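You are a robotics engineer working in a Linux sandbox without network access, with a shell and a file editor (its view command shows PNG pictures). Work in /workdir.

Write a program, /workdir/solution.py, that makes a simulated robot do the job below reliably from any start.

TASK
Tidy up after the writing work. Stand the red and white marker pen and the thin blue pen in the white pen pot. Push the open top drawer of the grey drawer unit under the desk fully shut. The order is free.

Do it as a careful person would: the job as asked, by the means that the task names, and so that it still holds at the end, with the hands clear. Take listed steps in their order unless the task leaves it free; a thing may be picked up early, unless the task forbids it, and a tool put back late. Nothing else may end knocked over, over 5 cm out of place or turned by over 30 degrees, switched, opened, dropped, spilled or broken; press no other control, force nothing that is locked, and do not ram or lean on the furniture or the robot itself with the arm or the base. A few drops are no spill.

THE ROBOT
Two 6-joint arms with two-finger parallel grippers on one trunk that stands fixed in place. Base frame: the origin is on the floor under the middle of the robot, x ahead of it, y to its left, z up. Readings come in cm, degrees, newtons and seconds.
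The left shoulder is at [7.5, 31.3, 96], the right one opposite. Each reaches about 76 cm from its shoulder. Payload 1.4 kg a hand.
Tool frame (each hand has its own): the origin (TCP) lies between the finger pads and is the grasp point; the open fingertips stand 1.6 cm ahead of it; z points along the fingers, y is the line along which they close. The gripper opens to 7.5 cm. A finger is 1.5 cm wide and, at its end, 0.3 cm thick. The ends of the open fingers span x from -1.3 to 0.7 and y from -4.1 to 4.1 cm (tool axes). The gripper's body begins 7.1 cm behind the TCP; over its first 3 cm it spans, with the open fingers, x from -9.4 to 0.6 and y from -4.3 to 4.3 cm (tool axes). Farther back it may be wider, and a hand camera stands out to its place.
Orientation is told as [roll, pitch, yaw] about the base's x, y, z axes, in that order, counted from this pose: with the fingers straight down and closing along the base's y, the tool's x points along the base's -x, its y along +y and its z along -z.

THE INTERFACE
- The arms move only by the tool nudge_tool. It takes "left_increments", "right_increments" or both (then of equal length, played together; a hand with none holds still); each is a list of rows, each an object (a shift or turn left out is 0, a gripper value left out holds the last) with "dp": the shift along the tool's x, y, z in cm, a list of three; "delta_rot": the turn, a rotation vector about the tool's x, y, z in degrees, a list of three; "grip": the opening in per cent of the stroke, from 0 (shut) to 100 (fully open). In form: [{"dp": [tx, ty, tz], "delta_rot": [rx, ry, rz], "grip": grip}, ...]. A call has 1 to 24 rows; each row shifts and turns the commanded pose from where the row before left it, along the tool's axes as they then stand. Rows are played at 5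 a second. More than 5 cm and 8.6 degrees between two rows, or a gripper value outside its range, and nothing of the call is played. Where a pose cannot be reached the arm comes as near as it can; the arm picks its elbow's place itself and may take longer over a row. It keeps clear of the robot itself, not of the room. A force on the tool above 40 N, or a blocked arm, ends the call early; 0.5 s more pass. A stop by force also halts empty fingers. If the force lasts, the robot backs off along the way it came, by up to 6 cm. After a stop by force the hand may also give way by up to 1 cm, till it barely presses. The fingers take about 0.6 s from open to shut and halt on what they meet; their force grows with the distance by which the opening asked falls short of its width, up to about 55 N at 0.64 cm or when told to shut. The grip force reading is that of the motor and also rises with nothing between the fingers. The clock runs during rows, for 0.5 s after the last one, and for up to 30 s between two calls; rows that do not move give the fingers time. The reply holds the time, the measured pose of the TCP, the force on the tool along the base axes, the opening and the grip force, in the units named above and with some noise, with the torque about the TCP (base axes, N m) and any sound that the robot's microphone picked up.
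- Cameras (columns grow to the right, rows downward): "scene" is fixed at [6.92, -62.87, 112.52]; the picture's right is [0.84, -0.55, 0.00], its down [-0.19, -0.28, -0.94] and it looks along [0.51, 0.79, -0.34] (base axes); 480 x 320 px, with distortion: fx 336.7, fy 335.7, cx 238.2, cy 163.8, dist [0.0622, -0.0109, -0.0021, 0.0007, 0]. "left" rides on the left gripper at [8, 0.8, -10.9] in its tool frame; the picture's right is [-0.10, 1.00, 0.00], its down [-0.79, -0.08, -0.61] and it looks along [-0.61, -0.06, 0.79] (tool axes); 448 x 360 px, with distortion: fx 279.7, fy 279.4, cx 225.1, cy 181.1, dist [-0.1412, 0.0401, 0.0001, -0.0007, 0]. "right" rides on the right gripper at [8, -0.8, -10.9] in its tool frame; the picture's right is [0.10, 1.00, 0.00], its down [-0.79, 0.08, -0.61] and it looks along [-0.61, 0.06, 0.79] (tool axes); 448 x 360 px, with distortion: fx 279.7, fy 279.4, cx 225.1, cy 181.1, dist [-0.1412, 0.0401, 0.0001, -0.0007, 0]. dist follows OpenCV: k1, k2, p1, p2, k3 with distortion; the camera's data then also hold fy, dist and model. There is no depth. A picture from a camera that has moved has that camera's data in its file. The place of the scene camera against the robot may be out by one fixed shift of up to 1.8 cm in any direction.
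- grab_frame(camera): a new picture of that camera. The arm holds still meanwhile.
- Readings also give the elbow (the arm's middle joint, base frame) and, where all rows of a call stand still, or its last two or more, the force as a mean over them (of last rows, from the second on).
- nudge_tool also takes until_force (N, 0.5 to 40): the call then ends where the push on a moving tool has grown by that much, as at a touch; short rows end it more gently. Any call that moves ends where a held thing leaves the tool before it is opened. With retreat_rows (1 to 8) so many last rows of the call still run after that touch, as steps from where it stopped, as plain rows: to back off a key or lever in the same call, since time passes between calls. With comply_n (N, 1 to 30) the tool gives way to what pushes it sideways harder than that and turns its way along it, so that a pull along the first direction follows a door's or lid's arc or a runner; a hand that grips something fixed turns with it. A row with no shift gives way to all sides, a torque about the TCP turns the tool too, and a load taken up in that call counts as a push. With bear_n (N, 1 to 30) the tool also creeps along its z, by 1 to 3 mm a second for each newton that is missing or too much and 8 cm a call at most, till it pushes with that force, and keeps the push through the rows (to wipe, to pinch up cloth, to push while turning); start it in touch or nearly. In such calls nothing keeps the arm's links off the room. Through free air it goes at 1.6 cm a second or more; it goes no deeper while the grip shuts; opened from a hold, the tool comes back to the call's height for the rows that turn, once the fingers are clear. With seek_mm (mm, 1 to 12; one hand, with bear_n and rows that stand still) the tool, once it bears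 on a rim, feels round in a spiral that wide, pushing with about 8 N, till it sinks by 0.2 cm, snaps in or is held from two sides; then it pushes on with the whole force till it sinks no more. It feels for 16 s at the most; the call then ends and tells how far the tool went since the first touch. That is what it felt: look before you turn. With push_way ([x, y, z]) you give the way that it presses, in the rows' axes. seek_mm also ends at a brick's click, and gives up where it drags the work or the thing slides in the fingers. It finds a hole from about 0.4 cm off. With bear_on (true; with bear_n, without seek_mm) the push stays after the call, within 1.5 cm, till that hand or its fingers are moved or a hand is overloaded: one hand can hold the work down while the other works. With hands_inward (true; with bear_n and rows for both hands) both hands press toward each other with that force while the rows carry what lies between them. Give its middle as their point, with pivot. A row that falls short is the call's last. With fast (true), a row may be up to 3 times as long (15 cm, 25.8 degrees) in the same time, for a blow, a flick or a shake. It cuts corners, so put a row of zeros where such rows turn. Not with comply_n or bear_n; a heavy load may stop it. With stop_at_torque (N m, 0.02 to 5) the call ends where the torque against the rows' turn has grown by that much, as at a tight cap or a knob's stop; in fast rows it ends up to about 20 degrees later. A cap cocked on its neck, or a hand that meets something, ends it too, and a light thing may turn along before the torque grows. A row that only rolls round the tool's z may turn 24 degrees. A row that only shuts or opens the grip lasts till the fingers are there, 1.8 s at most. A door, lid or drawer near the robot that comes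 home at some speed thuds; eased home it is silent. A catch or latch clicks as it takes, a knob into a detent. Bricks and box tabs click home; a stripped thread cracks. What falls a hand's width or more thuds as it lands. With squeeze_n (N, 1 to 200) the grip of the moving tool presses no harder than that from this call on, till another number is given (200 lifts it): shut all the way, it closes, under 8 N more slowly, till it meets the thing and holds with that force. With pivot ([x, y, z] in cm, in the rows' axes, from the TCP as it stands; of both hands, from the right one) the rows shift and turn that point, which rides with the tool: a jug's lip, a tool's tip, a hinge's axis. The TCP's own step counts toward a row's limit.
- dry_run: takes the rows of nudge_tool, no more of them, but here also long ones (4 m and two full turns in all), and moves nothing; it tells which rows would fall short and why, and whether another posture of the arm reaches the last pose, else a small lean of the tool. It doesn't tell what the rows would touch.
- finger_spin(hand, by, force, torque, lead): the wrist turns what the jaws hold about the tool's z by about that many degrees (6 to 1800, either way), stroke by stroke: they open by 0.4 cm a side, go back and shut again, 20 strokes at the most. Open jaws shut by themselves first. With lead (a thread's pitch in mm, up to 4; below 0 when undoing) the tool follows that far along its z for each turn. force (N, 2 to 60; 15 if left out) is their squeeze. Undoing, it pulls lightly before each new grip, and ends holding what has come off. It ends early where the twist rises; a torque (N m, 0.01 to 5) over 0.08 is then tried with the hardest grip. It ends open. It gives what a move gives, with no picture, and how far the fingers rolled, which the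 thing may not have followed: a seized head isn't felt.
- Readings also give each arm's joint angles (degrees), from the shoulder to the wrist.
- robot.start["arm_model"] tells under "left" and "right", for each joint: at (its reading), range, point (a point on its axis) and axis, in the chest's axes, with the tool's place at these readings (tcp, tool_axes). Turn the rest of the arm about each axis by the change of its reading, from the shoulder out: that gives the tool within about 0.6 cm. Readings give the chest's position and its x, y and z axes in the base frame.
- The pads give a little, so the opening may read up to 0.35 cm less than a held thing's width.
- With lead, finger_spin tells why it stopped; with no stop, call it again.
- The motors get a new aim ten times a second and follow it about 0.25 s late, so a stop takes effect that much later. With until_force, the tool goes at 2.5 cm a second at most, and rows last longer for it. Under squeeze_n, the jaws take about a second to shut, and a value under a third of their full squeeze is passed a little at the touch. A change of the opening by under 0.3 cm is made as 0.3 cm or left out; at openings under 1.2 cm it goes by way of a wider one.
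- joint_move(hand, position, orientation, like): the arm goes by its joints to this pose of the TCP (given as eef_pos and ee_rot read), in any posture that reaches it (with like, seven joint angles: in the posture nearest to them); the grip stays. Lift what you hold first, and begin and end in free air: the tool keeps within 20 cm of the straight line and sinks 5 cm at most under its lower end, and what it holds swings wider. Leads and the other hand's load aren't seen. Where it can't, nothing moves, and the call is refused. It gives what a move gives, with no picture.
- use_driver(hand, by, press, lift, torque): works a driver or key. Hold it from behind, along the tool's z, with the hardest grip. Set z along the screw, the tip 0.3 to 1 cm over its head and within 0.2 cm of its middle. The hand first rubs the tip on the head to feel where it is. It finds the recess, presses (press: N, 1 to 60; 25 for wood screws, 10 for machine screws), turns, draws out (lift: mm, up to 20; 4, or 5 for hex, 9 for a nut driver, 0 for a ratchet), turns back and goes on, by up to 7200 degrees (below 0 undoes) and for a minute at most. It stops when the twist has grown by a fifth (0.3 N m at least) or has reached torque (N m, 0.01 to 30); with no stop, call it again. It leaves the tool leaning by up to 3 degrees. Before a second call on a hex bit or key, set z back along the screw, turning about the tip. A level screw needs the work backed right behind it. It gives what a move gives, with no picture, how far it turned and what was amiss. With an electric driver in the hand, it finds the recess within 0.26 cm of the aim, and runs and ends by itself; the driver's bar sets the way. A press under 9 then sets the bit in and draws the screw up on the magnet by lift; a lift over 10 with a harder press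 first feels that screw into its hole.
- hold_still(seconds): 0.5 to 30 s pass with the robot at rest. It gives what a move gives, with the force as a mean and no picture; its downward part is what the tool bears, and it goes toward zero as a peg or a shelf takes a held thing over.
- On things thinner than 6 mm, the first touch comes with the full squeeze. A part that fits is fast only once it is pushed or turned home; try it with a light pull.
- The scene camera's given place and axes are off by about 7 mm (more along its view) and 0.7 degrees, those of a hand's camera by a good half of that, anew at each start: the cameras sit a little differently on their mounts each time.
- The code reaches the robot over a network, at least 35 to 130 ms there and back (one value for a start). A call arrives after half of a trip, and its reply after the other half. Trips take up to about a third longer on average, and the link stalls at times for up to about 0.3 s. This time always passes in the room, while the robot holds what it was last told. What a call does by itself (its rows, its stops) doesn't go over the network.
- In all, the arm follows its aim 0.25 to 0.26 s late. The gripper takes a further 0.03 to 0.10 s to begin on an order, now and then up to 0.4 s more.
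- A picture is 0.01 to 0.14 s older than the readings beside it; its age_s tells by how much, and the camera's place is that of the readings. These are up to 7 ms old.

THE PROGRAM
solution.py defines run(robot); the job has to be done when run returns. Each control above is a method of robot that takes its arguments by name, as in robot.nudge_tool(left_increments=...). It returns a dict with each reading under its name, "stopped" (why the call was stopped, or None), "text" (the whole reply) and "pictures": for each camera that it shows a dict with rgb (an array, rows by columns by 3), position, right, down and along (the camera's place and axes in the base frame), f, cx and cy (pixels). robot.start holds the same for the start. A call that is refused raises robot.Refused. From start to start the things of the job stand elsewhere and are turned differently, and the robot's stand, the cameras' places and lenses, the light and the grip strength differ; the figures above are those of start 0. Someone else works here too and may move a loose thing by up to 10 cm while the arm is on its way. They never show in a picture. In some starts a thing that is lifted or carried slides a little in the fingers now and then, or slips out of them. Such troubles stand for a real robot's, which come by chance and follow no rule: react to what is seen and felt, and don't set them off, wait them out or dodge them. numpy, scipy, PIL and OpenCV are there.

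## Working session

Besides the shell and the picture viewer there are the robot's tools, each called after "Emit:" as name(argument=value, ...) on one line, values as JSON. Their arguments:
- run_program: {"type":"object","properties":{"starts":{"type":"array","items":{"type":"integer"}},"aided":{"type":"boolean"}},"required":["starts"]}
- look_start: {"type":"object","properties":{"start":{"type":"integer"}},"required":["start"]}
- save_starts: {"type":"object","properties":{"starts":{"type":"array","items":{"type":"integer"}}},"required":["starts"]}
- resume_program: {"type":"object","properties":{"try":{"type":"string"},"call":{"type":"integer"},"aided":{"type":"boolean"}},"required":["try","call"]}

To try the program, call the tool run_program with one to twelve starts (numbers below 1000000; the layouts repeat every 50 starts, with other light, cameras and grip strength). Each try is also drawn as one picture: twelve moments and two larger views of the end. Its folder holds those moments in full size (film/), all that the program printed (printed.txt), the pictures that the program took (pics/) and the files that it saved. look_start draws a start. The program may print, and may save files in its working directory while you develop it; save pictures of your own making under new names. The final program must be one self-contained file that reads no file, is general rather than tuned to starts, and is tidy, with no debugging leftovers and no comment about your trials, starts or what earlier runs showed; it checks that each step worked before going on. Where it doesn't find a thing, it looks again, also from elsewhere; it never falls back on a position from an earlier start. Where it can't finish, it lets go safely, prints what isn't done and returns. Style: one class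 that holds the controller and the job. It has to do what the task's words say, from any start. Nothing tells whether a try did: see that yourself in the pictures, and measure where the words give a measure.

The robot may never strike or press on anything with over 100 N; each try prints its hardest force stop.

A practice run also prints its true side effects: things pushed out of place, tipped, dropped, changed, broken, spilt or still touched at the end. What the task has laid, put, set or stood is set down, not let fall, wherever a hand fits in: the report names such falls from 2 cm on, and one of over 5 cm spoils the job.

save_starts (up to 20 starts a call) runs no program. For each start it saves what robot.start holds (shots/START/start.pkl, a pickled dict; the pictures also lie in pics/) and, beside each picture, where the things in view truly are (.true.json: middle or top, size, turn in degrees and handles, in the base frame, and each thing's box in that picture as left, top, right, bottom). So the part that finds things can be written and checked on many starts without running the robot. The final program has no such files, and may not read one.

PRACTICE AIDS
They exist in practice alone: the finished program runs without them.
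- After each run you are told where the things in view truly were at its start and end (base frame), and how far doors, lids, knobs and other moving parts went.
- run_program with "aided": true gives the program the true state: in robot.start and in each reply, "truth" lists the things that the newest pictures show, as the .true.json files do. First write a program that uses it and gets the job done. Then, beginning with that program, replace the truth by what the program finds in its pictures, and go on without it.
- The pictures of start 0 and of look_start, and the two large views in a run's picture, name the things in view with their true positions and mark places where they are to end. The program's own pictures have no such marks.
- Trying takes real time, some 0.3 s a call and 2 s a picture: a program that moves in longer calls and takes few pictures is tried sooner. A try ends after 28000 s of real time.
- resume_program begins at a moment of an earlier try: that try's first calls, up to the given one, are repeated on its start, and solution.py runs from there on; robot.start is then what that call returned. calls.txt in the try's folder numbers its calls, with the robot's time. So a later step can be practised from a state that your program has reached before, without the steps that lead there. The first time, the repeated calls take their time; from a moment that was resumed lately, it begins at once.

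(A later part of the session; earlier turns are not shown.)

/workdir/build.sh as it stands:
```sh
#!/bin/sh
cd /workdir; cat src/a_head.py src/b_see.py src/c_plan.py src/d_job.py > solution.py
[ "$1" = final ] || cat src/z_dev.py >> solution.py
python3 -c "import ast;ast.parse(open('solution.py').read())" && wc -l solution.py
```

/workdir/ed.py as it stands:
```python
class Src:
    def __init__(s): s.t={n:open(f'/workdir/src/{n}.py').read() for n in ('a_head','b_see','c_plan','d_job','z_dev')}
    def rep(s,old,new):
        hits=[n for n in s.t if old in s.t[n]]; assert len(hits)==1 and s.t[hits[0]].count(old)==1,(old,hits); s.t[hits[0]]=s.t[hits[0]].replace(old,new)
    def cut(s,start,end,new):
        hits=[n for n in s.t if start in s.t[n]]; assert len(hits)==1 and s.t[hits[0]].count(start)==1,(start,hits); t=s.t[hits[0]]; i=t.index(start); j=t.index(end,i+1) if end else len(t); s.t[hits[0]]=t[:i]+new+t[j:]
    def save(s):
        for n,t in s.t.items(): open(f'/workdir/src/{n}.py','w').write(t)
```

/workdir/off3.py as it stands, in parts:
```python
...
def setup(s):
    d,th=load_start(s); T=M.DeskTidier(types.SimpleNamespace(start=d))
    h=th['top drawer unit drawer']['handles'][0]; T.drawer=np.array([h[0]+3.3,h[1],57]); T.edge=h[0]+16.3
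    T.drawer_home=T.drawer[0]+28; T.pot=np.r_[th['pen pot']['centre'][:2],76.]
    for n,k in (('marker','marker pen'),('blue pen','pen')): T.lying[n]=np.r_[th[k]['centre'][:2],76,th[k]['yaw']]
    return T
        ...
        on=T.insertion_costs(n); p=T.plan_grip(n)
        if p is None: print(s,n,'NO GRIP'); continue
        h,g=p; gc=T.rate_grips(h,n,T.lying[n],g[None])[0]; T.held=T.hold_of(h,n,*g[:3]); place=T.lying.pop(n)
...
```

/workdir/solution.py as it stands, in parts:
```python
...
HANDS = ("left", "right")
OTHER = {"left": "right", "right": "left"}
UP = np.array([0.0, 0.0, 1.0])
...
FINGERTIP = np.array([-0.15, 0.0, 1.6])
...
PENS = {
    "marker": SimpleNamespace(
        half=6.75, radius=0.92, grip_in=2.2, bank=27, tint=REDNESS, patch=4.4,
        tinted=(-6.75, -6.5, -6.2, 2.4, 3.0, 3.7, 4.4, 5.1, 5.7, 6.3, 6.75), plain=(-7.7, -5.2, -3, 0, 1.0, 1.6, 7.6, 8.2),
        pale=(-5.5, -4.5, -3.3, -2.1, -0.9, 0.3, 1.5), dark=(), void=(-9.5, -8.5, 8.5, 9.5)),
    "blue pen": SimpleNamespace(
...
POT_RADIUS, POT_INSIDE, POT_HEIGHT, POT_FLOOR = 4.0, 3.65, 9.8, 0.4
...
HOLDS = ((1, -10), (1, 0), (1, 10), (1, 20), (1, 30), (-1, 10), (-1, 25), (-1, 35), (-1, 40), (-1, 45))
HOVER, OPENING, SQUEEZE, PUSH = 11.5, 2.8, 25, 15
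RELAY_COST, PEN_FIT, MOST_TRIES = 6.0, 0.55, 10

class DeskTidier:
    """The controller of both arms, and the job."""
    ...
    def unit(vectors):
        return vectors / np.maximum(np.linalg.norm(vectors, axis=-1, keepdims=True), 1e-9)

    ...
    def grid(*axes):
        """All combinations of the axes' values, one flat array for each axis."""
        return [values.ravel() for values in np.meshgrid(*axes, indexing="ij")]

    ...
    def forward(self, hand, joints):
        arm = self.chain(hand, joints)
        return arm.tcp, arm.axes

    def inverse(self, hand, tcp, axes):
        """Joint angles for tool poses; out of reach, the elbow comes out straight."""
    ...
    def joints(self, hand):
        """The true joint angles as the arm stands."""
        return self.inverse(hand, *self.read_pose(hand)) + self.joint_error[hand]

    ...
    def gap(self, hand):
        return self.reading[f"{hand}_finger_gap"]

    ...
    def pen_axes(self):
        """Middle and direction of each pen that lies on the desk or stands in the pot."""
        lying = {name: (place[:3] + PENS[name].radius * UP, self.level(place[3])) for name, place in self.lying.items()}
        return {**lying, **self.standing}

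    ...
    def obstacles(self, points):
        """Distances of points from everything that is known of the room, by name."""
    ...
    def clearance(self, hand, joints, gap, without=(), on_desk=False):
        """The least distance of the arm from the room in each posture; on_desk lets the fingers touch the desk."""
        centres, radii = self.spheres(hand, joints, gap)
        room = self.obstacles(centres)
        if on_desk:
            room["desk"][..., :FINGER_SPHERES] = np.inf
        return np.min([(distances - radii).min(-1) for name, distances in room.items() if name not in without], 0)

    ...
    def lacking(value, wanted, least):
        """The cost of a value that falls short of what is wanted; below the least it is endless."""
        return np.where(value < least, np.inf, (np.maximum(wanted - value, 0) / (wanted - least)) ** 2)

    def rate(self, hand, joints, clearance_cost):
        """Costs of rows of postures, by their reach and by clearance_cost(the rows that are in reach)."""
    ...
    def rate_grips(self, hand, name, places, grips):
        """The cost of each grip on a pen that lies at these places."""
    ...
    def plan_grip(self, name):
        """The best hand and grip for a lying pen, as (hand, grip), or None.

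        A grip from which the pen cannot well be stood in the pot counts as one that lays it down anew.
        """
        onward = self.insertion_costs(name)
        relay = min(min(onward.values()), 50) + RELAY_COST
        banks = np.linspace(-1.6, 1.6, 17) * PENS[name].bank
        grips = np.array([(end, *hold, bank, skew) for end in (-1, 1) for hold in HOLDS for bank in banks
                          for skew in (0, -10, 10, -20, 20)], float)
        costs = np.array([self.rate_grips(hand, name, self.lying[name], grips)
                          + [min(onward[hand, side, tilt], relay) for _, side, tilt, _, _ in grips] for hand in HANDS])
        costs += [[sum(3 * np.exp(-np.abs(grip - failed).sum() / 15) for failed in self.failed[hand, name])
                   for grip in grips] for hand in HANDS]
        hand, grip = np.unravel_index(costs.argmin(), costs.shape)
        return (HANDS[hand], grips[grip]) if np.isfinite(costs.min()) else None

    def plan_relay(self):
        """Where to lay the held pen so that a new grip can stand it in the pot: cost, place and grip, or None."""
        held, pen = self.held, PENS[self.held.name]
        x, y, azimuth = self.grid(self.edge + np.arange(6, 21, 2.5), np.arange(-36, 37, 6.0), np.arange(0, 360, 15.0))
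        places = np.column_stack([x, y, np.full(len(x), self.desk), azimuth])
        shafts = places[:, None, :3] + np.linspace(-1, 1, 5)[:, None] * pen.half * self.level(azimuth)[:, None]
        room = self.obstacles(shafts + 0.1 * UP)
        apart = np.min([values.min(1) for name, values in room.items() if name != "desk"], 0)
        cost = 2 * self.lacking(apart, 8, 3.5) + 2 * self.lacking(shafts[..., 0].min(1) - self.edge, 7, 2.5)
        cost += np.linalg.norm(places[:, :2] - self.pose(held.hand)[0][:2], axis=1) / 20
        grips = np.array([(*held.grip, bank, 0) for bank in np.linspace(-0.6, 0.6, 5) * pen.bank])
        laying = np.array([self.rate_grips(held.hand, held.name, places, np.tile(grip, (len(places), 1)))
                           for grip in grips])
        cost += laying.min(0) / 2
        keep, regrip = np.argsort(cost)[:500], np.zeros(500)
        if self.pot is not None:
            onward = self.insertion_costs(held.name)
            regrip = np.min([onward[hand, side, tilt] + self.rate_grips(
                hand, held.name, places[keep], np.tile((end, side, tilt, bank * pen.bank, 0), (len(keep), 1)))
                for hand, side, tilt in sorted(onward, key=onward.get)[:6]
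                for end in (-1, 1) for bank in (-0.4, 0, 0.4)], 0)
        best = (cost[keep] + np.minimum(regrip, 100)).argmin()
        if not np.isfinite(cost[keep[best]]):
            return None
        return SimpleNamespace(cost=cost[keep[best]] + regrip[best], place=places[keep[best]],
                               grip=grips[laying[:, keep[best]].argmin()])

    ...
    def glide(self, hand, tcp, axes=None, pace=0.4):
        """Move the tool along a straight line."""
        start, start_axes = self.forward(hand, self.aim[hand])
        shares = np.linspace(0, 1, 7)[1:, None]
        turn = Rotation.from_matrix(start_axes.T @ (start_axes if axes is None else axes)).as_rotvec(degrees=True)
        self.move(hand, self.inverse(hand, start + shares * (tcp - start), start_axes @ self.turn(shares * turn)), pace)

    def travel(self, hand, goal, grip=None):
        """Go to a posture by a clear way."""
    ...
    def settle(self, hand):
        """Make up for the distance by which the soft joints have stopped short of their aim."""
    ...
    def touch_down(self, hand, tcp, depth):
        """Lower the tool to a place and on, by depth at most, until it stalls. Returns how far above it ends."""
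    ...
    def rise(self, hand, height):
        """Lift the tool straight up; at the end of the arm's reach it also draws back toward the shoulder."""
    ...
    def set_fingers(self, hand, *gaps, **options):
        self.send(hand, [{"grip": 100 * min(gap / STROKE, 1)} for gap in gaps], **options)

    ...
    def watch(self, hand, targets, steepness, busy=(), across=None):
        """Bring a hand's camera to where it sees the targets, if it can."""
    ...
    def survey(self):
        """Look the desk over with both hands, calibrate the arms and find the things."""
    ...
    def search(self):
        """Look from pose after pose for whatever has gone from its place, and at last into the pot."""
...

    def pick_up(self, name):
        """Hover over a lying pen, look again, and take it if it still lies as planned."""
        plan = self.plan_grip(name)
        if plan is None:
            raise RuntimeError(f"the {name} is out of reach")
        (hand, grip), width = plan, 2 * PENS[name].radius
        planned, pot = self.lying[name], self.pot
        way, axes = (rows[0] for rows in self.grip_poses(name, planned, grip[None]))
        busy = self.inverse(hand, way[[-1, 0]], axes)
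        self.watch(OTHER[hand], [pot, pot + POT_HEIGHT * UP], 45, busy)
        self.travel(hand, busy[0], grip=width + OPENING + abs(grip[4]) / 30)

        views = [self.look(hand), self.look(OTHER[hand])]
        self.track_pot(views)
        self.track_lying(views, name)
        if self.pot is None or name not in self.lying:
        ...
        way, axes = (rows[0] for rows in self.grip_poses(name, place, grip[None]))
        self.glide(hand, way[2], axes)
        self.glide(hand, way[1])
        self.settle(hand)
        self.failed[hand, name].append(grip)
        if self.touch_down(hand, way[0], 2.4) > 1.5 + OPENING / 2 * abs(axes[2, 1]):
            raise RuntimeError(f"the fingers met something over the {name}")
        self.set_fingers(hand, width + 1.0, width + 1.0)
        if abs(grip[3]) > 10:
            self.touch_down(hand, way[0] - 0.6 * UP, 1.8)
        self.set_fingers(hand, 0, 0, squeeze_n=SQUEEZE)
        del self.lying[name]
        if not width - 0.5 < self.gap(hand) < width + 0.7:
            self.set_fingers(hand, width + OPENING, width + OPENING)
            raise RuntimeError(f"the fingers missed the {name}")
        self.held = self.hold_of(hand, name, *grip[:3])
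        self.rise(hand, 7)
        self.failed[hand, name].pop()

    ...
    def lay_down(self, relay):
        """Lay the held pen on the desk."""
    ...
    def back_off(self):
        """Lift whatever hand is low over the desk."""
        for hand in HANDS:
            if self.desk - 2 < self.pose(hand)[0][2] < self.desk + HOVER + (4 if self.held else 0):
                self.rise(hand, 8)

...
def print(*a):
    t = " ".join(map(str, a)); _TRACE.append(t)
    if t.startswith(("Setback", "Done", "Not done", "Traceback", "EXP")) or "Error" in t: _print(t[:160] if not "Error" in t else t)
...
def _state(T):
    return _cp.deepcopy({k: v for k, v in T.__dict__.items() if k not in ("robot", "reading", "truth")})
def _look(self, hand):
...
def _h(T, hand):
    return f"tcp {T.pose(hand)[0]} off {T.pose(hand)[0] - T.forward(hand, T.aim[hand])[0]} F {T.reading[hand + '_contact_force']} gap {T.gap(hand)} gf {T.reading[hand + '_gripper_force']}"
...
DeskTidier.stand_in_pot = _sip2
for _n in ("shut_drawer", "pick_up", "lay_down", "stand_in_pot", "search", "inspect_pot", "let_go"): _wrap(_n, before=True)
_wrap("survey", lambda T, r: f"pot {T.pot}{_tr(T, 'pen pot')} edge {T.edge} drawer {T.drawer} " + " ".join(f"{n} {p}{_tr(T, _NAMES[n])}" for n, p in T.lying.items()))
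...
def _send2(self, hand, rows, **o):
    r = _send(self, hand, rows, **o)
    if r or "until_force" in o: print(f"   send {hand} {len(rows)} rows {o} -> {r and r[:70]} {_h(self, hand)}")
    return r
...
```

View /workdir/runs/008_start29/film.png

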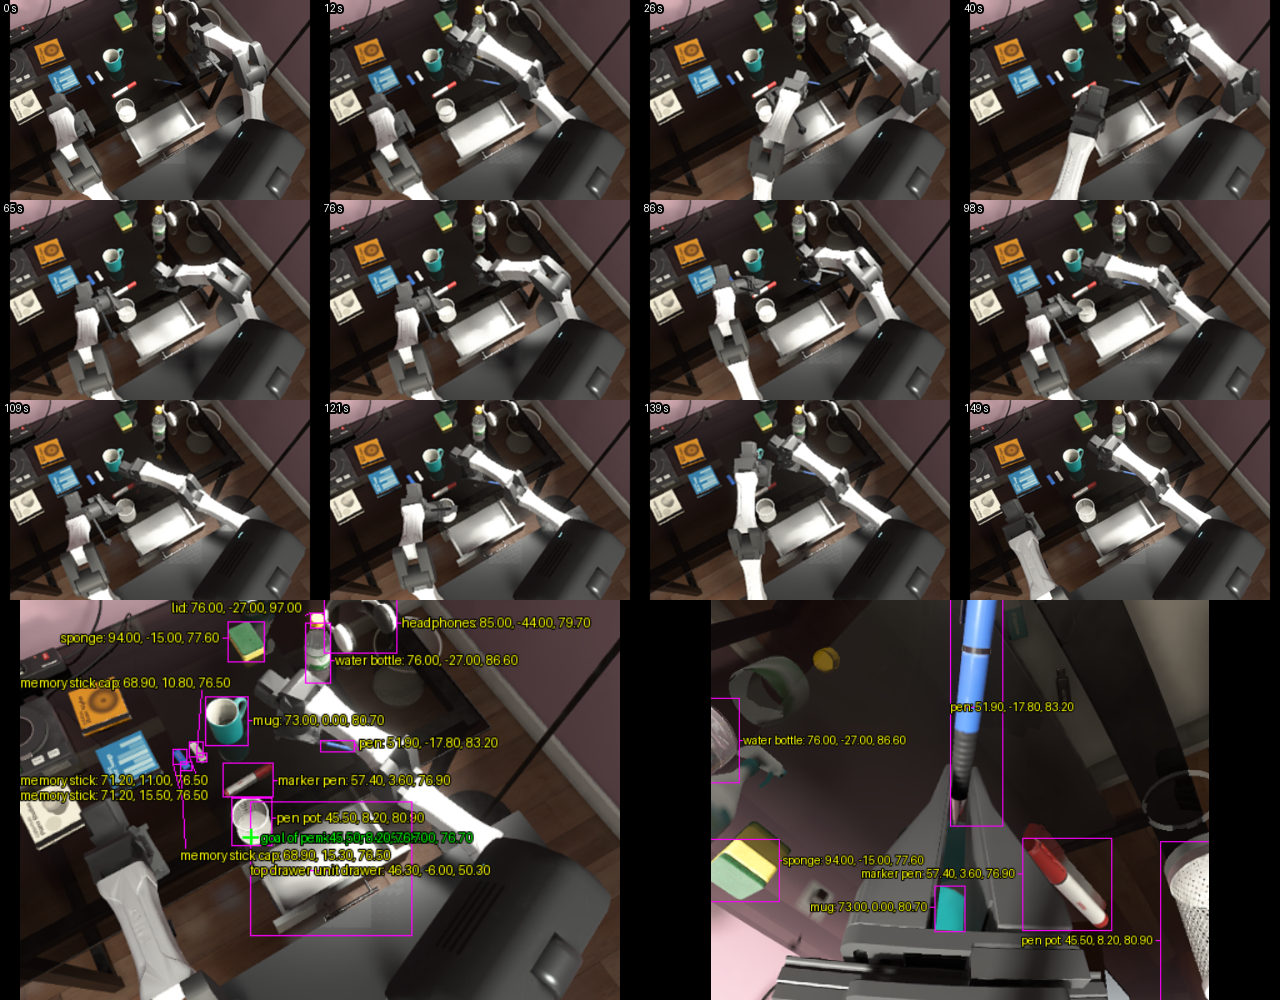

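```bash
cd /workdir && tail -22 runs/008_start29/calls.txt | tr '\n' ';'; ls runs/008_start29 runs/008_start29/pics | tail -30 | tr '\n' ' '
```

```text
59 108.2 s nudge_tool;60 109.2 s nudge_tool;61 110.8 s nudge_tool;62 113.5 s nudge_tool;63 115.1 s hold_still;64 118.8 s nudge_tool;65 121.3 s nudge_tool;66 122.9 s nudge_tool;67 123.8 s nudge_tool;68 125.9 s nudge_tool;69 129.7 s nudge_tool;70 132.1 s nudge_tool;71 132.2 s grab_frame;72 135.1 s nudge_tool;73 135.2 s grab_frame;74 138.7 s nudge_tool;75 138.8 s grab_frame;76 143.5 s nudge_tool;77 143.5 s grab_frame;78 146.2 s nudge_tool;79 146.3 s grab_frame;80 149.4 s nudge_tool;018_left.json 018_left.png 021_left.json 021_left.png 023_left.json 023_left.png 026_left.json 026_left.png 028_left.json 028_left.png 031_left.json 031_left.png 036_right.json 036_right.png 037_left.json 037_left.png 065_right.json 065_right.png 066_left.json 066_left.png 090_left.json 090_left.png 092_left.json 092_left.png 095_left.json 095_left.png 097_left.json 097_left.png 100_left.json 100_left.png 
```

```bash
cd /workdir && python3 - <<'E'
from ed import Src
S=Src()
S.rep('''The best hand and grip for a lying pen, as (hand, grip), or None.''','''The best hand and grip for a lying pen, and how awkward that grip is (endless if there is none).''')
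S.cut('''        costs = np.array([self.rate_grips(hand, name, self.lying[name], grips)''','    def plan_relay','''        awkward = np.array([self.rate_grips(hand, name, self.lying[name], grips)
                            + sum(3 * np.exp(-np.abs(grips - grip).sum(1) / 15) for grip in self.failed[hand, name])
                            for hand in HANDS])
        costs = awkward + [[min(onward[hand, side, tilt], relay) for _, side, tilt, _, _ in grips] for hand in HANDS]
        hand, grip = np.unravel_index(costs.argmin(), costs.shape)
        return HANDS[hand], grips[grip], awkward[hand, grip]

    def plan_rake(self, name):
        """A hand and its poses that draw a far pen toward the robot with shut fingers, or None.

        The poses are those over the place behind the pen, on the desk there, and at the stroke's end.
        """
        middle, direction = self.pen_axes()[name]
        turn, pitch, roll = self.grid(np.arange(-20, 21, 10.0), np.arange(0, 61, 3.0), np.array([-90, 90]))
        plans = []
        for hand in HANDS:
            away = np.cross(direction, UP) * np.sign(np.cross(direction, UP) @ (middle - self.base[hand]))
            if away @ self.unit((middle - self.base[hand]) * (1, 1, 0)) < 0.6:
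                continue
            angles = np.column_stack([np.degrees(np.arctan2(away[1], away[0])) + turn, 180 - pitch, roll])
            axes = Rotation.from_euler("ZYZ", angles, degrees=True).as_matrix()
            behind = middle - PENS[name].radius * UP + (2.5 * PENS[name].radius + 1.2) * away
            tips = behind + np.array([4 * UP - 2 * away, 0.2 * UP, 0.2 * UP - RAKE * away])
            tcp = tips - (axes @ FINGERTIP)[:, None]
            cost = (pitch / 20) ** 2 + (turn / 15) ** 2 + self.rate(
                hand, self.inverse(hand, tcp, axes[:, None]),
                lambda rows: 8 * self.lacking(self.clearance(hand, rows, 0, [name], on_desk=True).min(1), 2.5, 0.3))
            if np.isfinite(cost.min()) and self.obstacles(middle - RAKE * away + np.outer((-1, 0, 1), direction)
                                                           * PENS[name].half)["pot"].min() > 2:
                plans.append((cost.min(), hand, tcp[cost.argmin()], axes[cost.argmin()]))
        if not plans or middle[0] < self.edge + RAKE + 6:
            return None
        return min(plans, key=lambda plan: plan[0])[1:]

''')
S.rep('''        plan = self.plan_grip(name)
        if plan is None:
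            raise RuntimeError(f"the {name} is out of reach")
        (hand, grip), width = plan, 2 * PENS[name].radius
        planned, pot = self.lying[name], self.pot
''','''        hand, grip, awkward = self.plan_grip(name)
        rake = awkward > RAKE_COST and self.tries["rake", name] < 3 and self.plan_rake(name)
        if rake:
            self.tries["rake", name] += 1
            self.rake_in(name, *rake)
            return
        if not np.isfinite(awkward):
            raise RuntimeError(f"the {name} is out of reach")
        planned, pot, width = self.lying[name], self.pot, 2 * PENS[name].radius
''')
S.rep('''    def pick_up(self, name):''','''    def rake_in(self, name, hand, way, axes):
        """Set the shut fingertips down behind a pen and draw it nearer."""
        busy = self.inverse(hand, way, axes)
        self.watch(OTHER[hand], [self.lying[name][:3], self.pot + POT_HEIGHT * UP], 45, busy)
        self.travel(hand, busy[0], grip=0)
        self.settle(hand)
        del self.lying[name]
        self.touch_down(hand, way[1], 1.8)
        self.glide(hand, self.forward(hand, self.aim[hand])[0] + way[2] - way[1] + 0.4 * UP, pace=0.15)
        self.rise(hand, HOVER)

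    def pick_up(self, name):''')
S.rep('RELAY_COST, PEN_FIT, MOST_TRIES = 6.0, 0.55, 10','RELAY_COST, RAKE_COST, PEN_FIT, MOST_TRIES = 6.0, 5.5, 0.55, 10')
S.rep('HOVER, OPENING, SQUEEZE, PUSH = 11.5, 2.8, 25, 15','HOVER, OPENING, RAKE, SQUEEZE, PUSH = 11.5, 2.8, 9.0, 25, 15')
S.rep('''        if abs(grip[3]) > 10:
            self.touch_down(hand, way[0] - 0.6 * UP, 1.8)
''','''        if abs(grip[3]) > 10:
            self.set_fingers(hand, width + 0.4, width + 0.4)
            self.glide(hand, self.forward(hand, self.aim[hand])[0] - 0.9 * UP, pace=0.15)
''')
S.rep('''if k not in ("robot", "reading", "truth")}''','''if k not in ("robot", "reading", "truth") and not callable(v)}''')
S.rep('''-> {r and r[:70]} {_h(self, hand)}")''','''-> {r and r[:70]} {_h(self, hand)} joints {self.joints(hand)}")''')
S.rep('''for _n in ("shut_drawer", ''','''for _n in ("shut_drawer", "rake_in", ''')
S.save()
t=open('off3.py').read()
t=t.replace("if p is None: print","if not np.isfinite(p[2]): print").replace("h,g=p;","h,g,_=p;")
open('off3.py','w').write(t)
E
cat > exp_bank.py <<'E'

_realrun = DeskTidier.run
def _exp(self):
    self.survey()
    if self.edge > 47:
        self.survey = lambda: None
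        return _realrun(self)
    name = "blue pen"; self.plan_rake = lambda n: None; home = self.lying[name].copy()
    for end, tilt, bank, skew in ((-1, 10, 24, 0), (1, 10, 24, 0), (-1, 0, 30, 0), (1, 0, 30, 0), (-1, 30, 16, 20), (1, 30, 16, 20), (-1, 20, 20, 10), (1, 20, 20, 10)):
        def pg(n):
            grips = np.array([(end, sd, tilt, b * bank, k * skew) for sd in (-1, 1) for b in (-1, 1) for k in (-1, 1)], float)
            c = np.array([self.rate_grips(h, n, self.lying[n], grips) for h in HANDS])
            h, g = np.unravel_index(c.argmin(), c.shape)
            return HANDS[h], grips[g], c.min()
        self.plan_grip = pg
        try:
            if name not in self.lying and not self.held: self.search()
            g = pg(name)
            for _ in range(2):
                if not self.held and name in self.lying: self.pick_up(name)
            if self.held:
                print(f"EXP {g[1]} ok gap {self.gap(self.held.hand)}")
                self.lay_down(SimpleNamespace(place=home, grip=np.array([*self.held.grip, g[1][3] / 2, 0])))
        except RuntimeError as e:
            print(f"EXP {end, tilt, bank, skew} {e}"); self.back_off()
DeskTidier.run = _exp
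E
./build.sh && cat exp_bank.py >> solution.py; python3 - <<'E'
from off3 import *
T=setup(32); r=T.plan_rake('blue pen'); print(r, T.inverse(r[0],r[1],r[2]))
E
```

```text
1486 solution.py
('right', array([[ 70.1, -12.3,  81.2],
       [ 71.9, -11.4,  77.4],
       [ 63.8, -15.3,  77.4]]), array([[ 0.4, -0.7,  0.6],
       [-0.9, -0.3,  0.3],
       [-0. , -0.6, -0.8]])) [[ 18.   67.3  50.8  23.2   5.  -96.3]
 [ 18.3  79.7  34.5  27.    4.9 -96. ]
 [ 16.8  55.   85.3   1.1   5.8 -97.2]]
```

Emit:
run_program(starts=[10,32], aided=true)

```text
start 10: the program ran to its end; ended at 279 s after 167 calls; force stops 1, the hardest at 40 N; side effects: none; picture: runs/009_start10/film.png
truly, at the start (base frame, cm): marker pen middle [57.3, 9.6, 76.9], turned 4.0 degrees; pen pot middle [55.6, -0.5, 80.9], turned -3.0 degrees; pen middle [53.8, -23.6, 76.5], turned -123.0 degrees; top drawer unit drawer middle [51.3, -6.0, 50.3], slid to 28.0 (shut 0.0, open 45.5); memory stick cap middle [73.9, 15.3, 76.5], turned -85.0 degrees; bench video light middle [36.0, -69.6, 99.7], turned -36.0 degrees; memory stick cap middle [73.9, 10.8, 76.5], turned -85.0 degrees; water bottle middle [81.0, -27.0, 86.6], turned -90.0 degrees; memory stick middle [76.2, 15.5, 76.5], turned -85.0 degrees; lid middle [81.0, -27.0, 97.0], turned -90.0 degrees; memory stick middle [76.2, 11.0, 76.5], turned -85.0 degrees; cd case middle [82.0, 27.0, 76.5], turned -91.0 degrees; cd case middle [78.5, 48.0, 76.5], turned -87.0 degrees; music disc middle [82.5, 27.0, 76.5], turned -91.0 degrees
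truly, at the end (base frame, cm): marker pen middle [57.3, 9.6, 76.9], turned 4.0 degrees; pen pot middle [55.6, -0.5, 80.9], turned -3.0 degrees; pen middle [54.0, -24.2, 76.6], turned -124.0 degrees; top drawer unit drawer middle [51.3, -6.0, 50.3], slid to 28.0 (shut 0.0, open 45.5); water bottle middle [81.0, -27.0, 86.6], turned -90.0 degrees; lid middle [81.0, -27.0, 97.0], turned -90.0 degrees; mug middle [78.0, 0.0, 80.7], turned -70.0 degrees; memory stick cap middle [73.9, 10.8, 76.5], turned -85.0 degrees; memory stick cap middle [73.9, 15.3, 76.5], turned -85.0 degrees; memory stick middle [76.2, 11.0, 76.5], turned -85.0 degrees; headphones middle [90.0, -44.0, 79.7], turned -90.0 degrees; memory stick middle [76.2, 15.5, 76.5], turned -85.0 degrees; bench video light middle [36.0, -69.6, 99.7], turned -36.0 degrees
truly, parts that move: top drawer unit drawer slides from 0 (shut) to 455 (open) mm: 280 at the start, 280 to 280 on the way, 280 at the end; cd case lid turns from 0 (shut) to 175 (open) degrees: -0 at the start, -0 to -0 on the way, -0 at the end
EXP [-1.  1. 10. 24.  0.] ok gap 0.88
EXP [  1.  -1.  10. -24.   0.] ok gap 0.77
EXP [-1.  1.  0. 30.  0.] ok gap 0.88
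EXP [  1.  -1.   0. -30.   0.] ok gap 0.83
EXP (-1, 30, 16, 20) the blue pen is out of reach
EXP (1, 30, 16, 20) the fingers missed the blue pen
EXP (-1, 20, 20, 10) the blue pen is out of reach
EXP [  1.  -1.  20. -20. -10.] ok gap 0.77

start 32: the program ran to its end; ended at 351 s after 161 calls; force stops 0; side effects: none; picture: runs/009_start32/film.png
truly, at the start (base frame, cm): marker pen middle [54.6, 23.1, 76.9], turned 91.0 degrees; pen pot middle [63.9, 3.1, 80.9], turned 141.0 degrees; pen middle [70.5, -11.9, 76.5], turned 116.0 degrees; top drawer unit drawer middle [56.3, -6.0, 50.3], slid to 28.0 (shut 0.0, open 45.5); bench video light middle [41.0, -69.6, 99.7], turned -36.0 degrees; memory stick cap middle [78.9, 15.3, 76.5], turned -85.0 degrees
truly, at the end (base frame, cm): marker pen middle [65.3, 4.0, 83.0], turned 2.0 degrees; pen pot middle [63.9, 3.1, 80.9], turned 141.0 degrees; pen middle [64.2, 2.6, 83.5], turned -96.0 degrees; top drawer unit drawer middle [84.3, -6.0, 50.3], slid to -0.0 (shut 0.0, open 45.5)
truly, parts that move: top drawer unit drawer slides from 0 (shut) to 455 (open) mm: 280 at the start, -0 to 280 on the way, -0 at the end; middle drawer unit drawer slides from 0 (shut) to 455 (open) mm: 0 at the start, 0 to 0 on the way, 0 at the end; cd case lid turns from 0 (shut) to 175 (open) degrees: -0 at the start, -0 to -0 on the way, -0 at the end; cd case lid turns from 0 (shut) to 175 (open) degrees: -0 at the start, -0 to -0 on the way, -0 at the end; cd case lid turns from 0 (shut) to 175 (open) degrees: -0 at the start, -0 to -0 on the way, -0 at the end
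Setback: the fingers missed the marker.
Done: both pens stand in the pot, the drawer is shut.
```

```bash
cd /workdir && grep -v "look #\|track_pot\|       {" runs/009_start32/trace.txt | cut -c1-185 | sed -n 6,62p; echo; grep -B7 -A3 "40 N\|passed its" runs/009_start10/trace.txt | cut -c1-250
```

```text
[42] >> shut_drawer ()
   settle: trim [ 0.3  0.5 -0.2  0.2  0.2  0. ] tcp [ 31.4 -20.9  55.3] off [-0.1  0.1  0. ] F [-0.2, 0.5, 2.7] gap 0.0 gf 43.0
   send right 78 rows {'until_force': 15} -> stopped in row 18 (right hand): the force on the tool changed by as mu tcp [ 61.5 -21.8  53.4] off [0. 0. 0.] F [1.0, 1.0, -3.4] gap 0.0 gf 
   send right 15 rows {'until_force': 15} -> stopped in row 3 (right hand): the force on the tool changed by as muc tcp [ 61.7 -21.7  53.3] off [0. 0. 0.] F [0.1, 0.4, -0.3] gap 0.0 gf 
   send right 14 rows {'until_force': 20} -> stopped in row 3 (right hand): the force on the tool changed by as muc tcp [ 61.7 -21.7  53.3] off [0. 0. 0.] F [-0.1, 0.4, -1.2] gap 0.0 gf
   find_drawer: None
[96] >> pick_up (marker)
   plan_grip: (left,[ -1.    1.  -10.   -5.4   0. ],0.16)
   find_lying: marker 1 {place=[55.2 22.2 76.5 88.6] fit=0.83 worst=0.58 seen=0.64}
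   track_lying: [55.3 22.3 76.5 88.5] TRUE [54.6, 23.1, 76.9] 91.0
   settle: trim [-0.1  1.4 -1.3  0.2 -0.2 -0.5] tcp [54.8 18.1 80.8] off [ 0.   0.1 -0.2] F [1.0, -0.5, -0.7] gap 4.69 gf 0.1
   touch_down: -0.15 tcp [55.3 17.9 78.2] off [ 0.3 -0.1  1.1] F [0.2, 0.8, 6.0] gap 4.69 gf 0.9
   set_fingers: tcp [55.  18.  78.1] off [-0.1 -0.1  1. ] F [3.8, -1.1, 6.1] gap 2.9 gf 0.8
   set_fingers: tcp [54.1 18.1 77.9] off [-0.9  0.1  0.8] F [-3.5, 0.1, 5.1] gap 0.0 gf 43.6
   set_fingers: tcp [56.2 17.9 78.3] off [ 1.1 -0.2  1.2] F [-2.5, 1.2, 4.5] gap 4.65 gf 0.0
Setback: the fingers missed the marker.
[122] >> search ()
   find_lying: marker 5 {place=[54.8 27.9 76.5 89.6] fit=1.15 worst=0.78 seen=1.00}
[150] >> pick_up (marker)
   plan_grip: (left,[ 1.   1.  10.   5.4  0. ],0.50)
   find_lying: marker 1 {place=[54.6 28.1 76.5 88. ] fit=0.90 worst=0.75 seen=1.00}
   track_lying: [54.6 28.1 76.5 88.7] TRUE [54.4, 28.8, 76.9] 91.0
   settle: trim [-0.   1.1 -1.3  0.4 -0.8 -0.2] tcp [54.5 32.6 81.1] off [ 0.1 -0.   0. ] F [3.1, 1.0, 0.2] gap 4.62 gf 0.0
   touch_down: -0.18 tcp [55.  32.8 78.2] off [0.4 0.1 1. ] F [-1.8, 0.4, 3.2] gap 4.62 gf 0.1
   set_fingers: tcp [54.9 32.7 78.1] off [0.3 0.1 0.9] F [-2.1, -1.3, 2.9] gap 3.04 gf 0.0
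   set_fingers: tcp [55.  32.8 78. ] off [0.4 0.1 0.9] F [4.1, 1.8, 1.4] gap 1.95 gf 22.0
[176] >> stand_in_pot ()
   insertion cost 2.1 short 0.0 up [13.8 -0.  55.3] joints [-30.5  50.1  50.9  16.3  27.6 -13.5]
   settle: trim [ 0.   0.9 -0.5 -0.4  0.3 -0.3] tcp [ 65.9   2.6 100.1] off [-0.  -0.   0.1] F [4.5, -2.6, 2.2] gap 1.95 gf 21.6
   measure_held: True dtip [0.2 0.  0.1] swing -1 middle [65.6  2.6 95.2] up [13.  -0.1 55.5] TRUE [65.3, 3.6, 94.7] 3.0
   settle: trim [ 0.   1.  -0.2 -0.2 -0.  -0.7] tcp [66.1  2.4 98.8] off [ 0.   0.1 -0.2] F [-2.5, 1.2, 1.0] gap 1.95 gf 21.6
   touch_down: 0.11 tcp [65.1  2.4 88.4] off [0.2 0.1 0.7] F [0.1, 0.8, 2.2] gap 1.95 gf 21.6
[195] >> let_go ()
   set_fingers: tcp [65.1  2.4 88.3] off [0.1 0.  0.6] F [-0.8, 1.7, 1.6] gap 3.37 gf 0.0
[203] >> inspect_pot ()
   find_lying: marker 2 None
   find_standing: marker {place=[-0.6  0.8  2.4  0.9  1. ] fit=0.73 worst=0.74 seen=1.00} TRUE [65.4, 3.8, 83.0] 7.0
[209] >> pick_up (blue pen)
   plan_grip: (right,[ -1.   1. -10. -32.   0.],10.86)
[209] >> rake_in (blue pen,right)
   settle: trim [ 0.4  2.1 -2.7  1.9 -1.   0. ] tcp [ 68.9 -13.   81.6] off [-0.2 -0.  -0.2] F [-13.6, -4.7, 1.6] gap 0.0 gf 44.0
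   touch_down: -0.25 tcp [ 70.7 -12.2  77.8] off [-0.2 -0.   0.4] F [-9.7, -4.3, 1.8] gap 0.0 gf 43.1
[248] >> search ()
   find_lying: blue pen 5 {place=[ 62.2 -15.6  76.5 118.5] fit=0.98 worst=0.72 seen=1.00}
[276] >> pick_up (blue pen)
   plan_grip: (right,[ 1.  1. 10. 12.  0.],1.52)
   find_lying: blue pen 1 {place=[ 62.8 -15.5  76.5 118.2] fit=0.93 worst=0.72 seen=1.00}
   track_lying: [ 62.8 -15.5  76.5 118.1] TRUE [63.0, -15.0, 76.6] 120.0
   settle: trim [ 0.3  3.5 -4.   3.5 -0.8  0.6] tcp [ 59.4 -12.5  80. ] off [-0.6 -0.4 -1.1] F [-3.9, -1.9, 0.7] gap 3.8 gf 0.0
   touch_down: -0.13 tcp [ 59.6 -12.4  78.3] off [-0.9 -0.5  0.5] F [-9.9, -3.9, 5.3] gap 3.8 gf 0.7
   set_fingers: tcp [ 59.4 -12.5  78.1] off [-1.  -0.6  0.3] F [-9.0, -4.2, 4.7] gap 2.05 gf 1.0
   set_fingers: tcp [ 60.  -12.3  78.1] off [-0.5 -0.4  0.3] F [-7.0, -3.8, 3.5] gap 1.42 gf 0.5
   set_fingers: tcp [ 60.2 -12.3  78. ] off [-0.3 -0.4  1.1] F [4.3, 2.8, 6.4] gap 0.82 gf 41.4
[302] >> stand_in_pot ()
   insertion cost 0.6 short 0.0 up [-0. -0. 57.] joints [ 37.   42.2  76.6 -16.3 -36.4   7.5]
   settle: trim [ 0.4  1.4 -3.9  2.4 -1.2  0.2] tcp [ 62.6   0.9 100.8] off [-0.  -0.   0.6] F [-6.7, -6.9, -0.7] gap 0.82 gf 41.0
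   measure_held: True dtip [0.1 0.  0.3] swing -0 middle [64.   0.9 96.4] up [-1.  -0.4 57. ] TRUE [64.1, 1.5, 95.9] -149.0

   look #17 left
   track_pot: [56.8 -1.3 75.7] TRUE [55.6, -0.5, 80.9] -3.0
   find_lying: blue pen 1 {place=[ 49.8 -26.9  75.7 231.7] fit=0.99 worst=0.70 seen=1.00}
   track_lying: [ 49.8 -26.9  75.7 230.7] TRUE [49.1, -26.0, 76.6] -129.0
   settle: trim [-0.1  0.5 -0.3 -0.4  0.3 -0.4] tcp [ 45.5 -29.4  80.1] off [-0.  -0.   0.1] F [-3.3, 0.0, 1.4] gap 3.81 gf 0.0
   touch_down: 0.42 tcp [ 46.3 -30.   78. ] off [-0.1  0.1  1. ] F [-6.9, 0.4, 9.2] gap 3.81 gf 0.3
   set_fingers: tcp [ 45.8 -29.7  77.7] off [-0.6  0.4  0.7] F [-5.3, 3.0, 8.9] gap 2.06 gf 0.8
   send right 2 rows {} -> stopped in row 1 (right hand): the force on the tool passed its limit  tcp [ 46.3 -29.7  77.6] off [0. 0. 0.] F [-0.4, 0.1, -0.3] gap 1.34 gf 0.0 joints [  9.1  32.  118.2   6.4 -10.  -46.2]
   set_fingers: tcp [ 46.3 -29.7  77.6] off [0. 0. 0.] F [-0.4, 0.1, -0.3] gap 1.34 gf 0.0
   set_fingers: tcp [ 46.5 -29.7  77.6] off [0.2 0.  0.9] F [-3.0, -1.4, 3.7] gap 0.77 gf 34.0
EXP [  1.  -1.  10. -24.   0.] ok gap 0.77
```

```bash
cd /workdir && awk '$2>104 && $2<123' runs/009_start32/calls.txt | tr '\n' ';'; cat > solution.py <<'E'
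import numpy as np
def run(robot):
    r = robot.grab_frame(camera="left")
    t = r["truth"]; t = t if isinstance(t, list) else t["things"]
    print([(x["name"], x["centre"]) for x in t if "marker" in x["name"]], robot.start["left_eef_pos"], robot.start["left_finger_gap"])
    s = robot.start
    print(s["clock"], s["right_eef_pos"], s["right_ee_rot"], s["right_joint angles"])
    r = robot.joint_move(hand="right", position=s["right_eef_pos"], orientation=s["right_ee_rot"], like=s["right_joint angles"])
    print(r["clock"], r["right_eef_pos"], r["right_ee_rot"], r["right_joint angles"], r["stopped"], r["text"][:200])
    r = robot.nudge_tool(right_increments=[{"dp": [0, 0, -1]}, {"dp": [0, 0, 1]}])
    print(r["clock"], r["right_eef_pos"], r["right_ee_rot"])
E
```

```text
40 106.1 s nudge_tool;41 106.2 s grab_frame;42 106.4 s grab_frame;43 108.7 s nudge_tool;44 109.7 s nudge_tool;45 110.7 s nudge_tool;46 111.5 s nudge_tool;47 112.9 s nudge_tool;48 113.9 s nudge_tool;49 114.9 s nudge_tool;50 116.3 s nudge_tool;51 118.5 s nudge_tool;52 119.9 s nudge_tool;53 122.1 s nudge_tool;
```

```bash
cd /workdir; cat solution.py; ls runs; wc -l src/*.py
```

```text
import numpy as np
def run(robot):
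    r = robot.grab_frame(camera="left")
    t = r["truth"]; t = t if isinstance(t, list) else t["things"]
    print([(x["name"], x["centre"]) for x in t if "marker" in x["name"]], robot.start["left_eef_pos"], robot.start["left_finger_gap"])
    s = robot.start
    print(s["clock"], s["right_eef_pos"], s["right_ee_rot"], s["right_joint angles"])
    r = robot.joint_move(hand="right", position=s["right_eef_pos"], orientation=s["right_ee_rot"], like=s["right_joint angles"])
    print(r["clock"], r["right_eef_pos"], r["right_ee_rot"], r["right_joint angles"], r["stopped"], r["text"][:200])
    r = robot.nudge_tool(right_increments=[{"dp": [0, 0, -1]}, {"dp": [0, 0, 1]}])
    print(r["clock"], r["right_eef_pos"], r["right_ee_rot"])
003_start5
004_start13
004_start5
005_start0
005_start1
005_start11
005_start16
005_start2
005_start29
005_start32
005_start34
006_start1
007_start0
007_start10
007_start16
007_start29
007_start32
007_start4
008_start10
008_start29
009_start10
009_start32
  206 src/a_head.py
  434 src/b_see.py
  364 src/c_plan.py
  403 src/d_job.py
   79 src/z_dev.py
 1486 total
```

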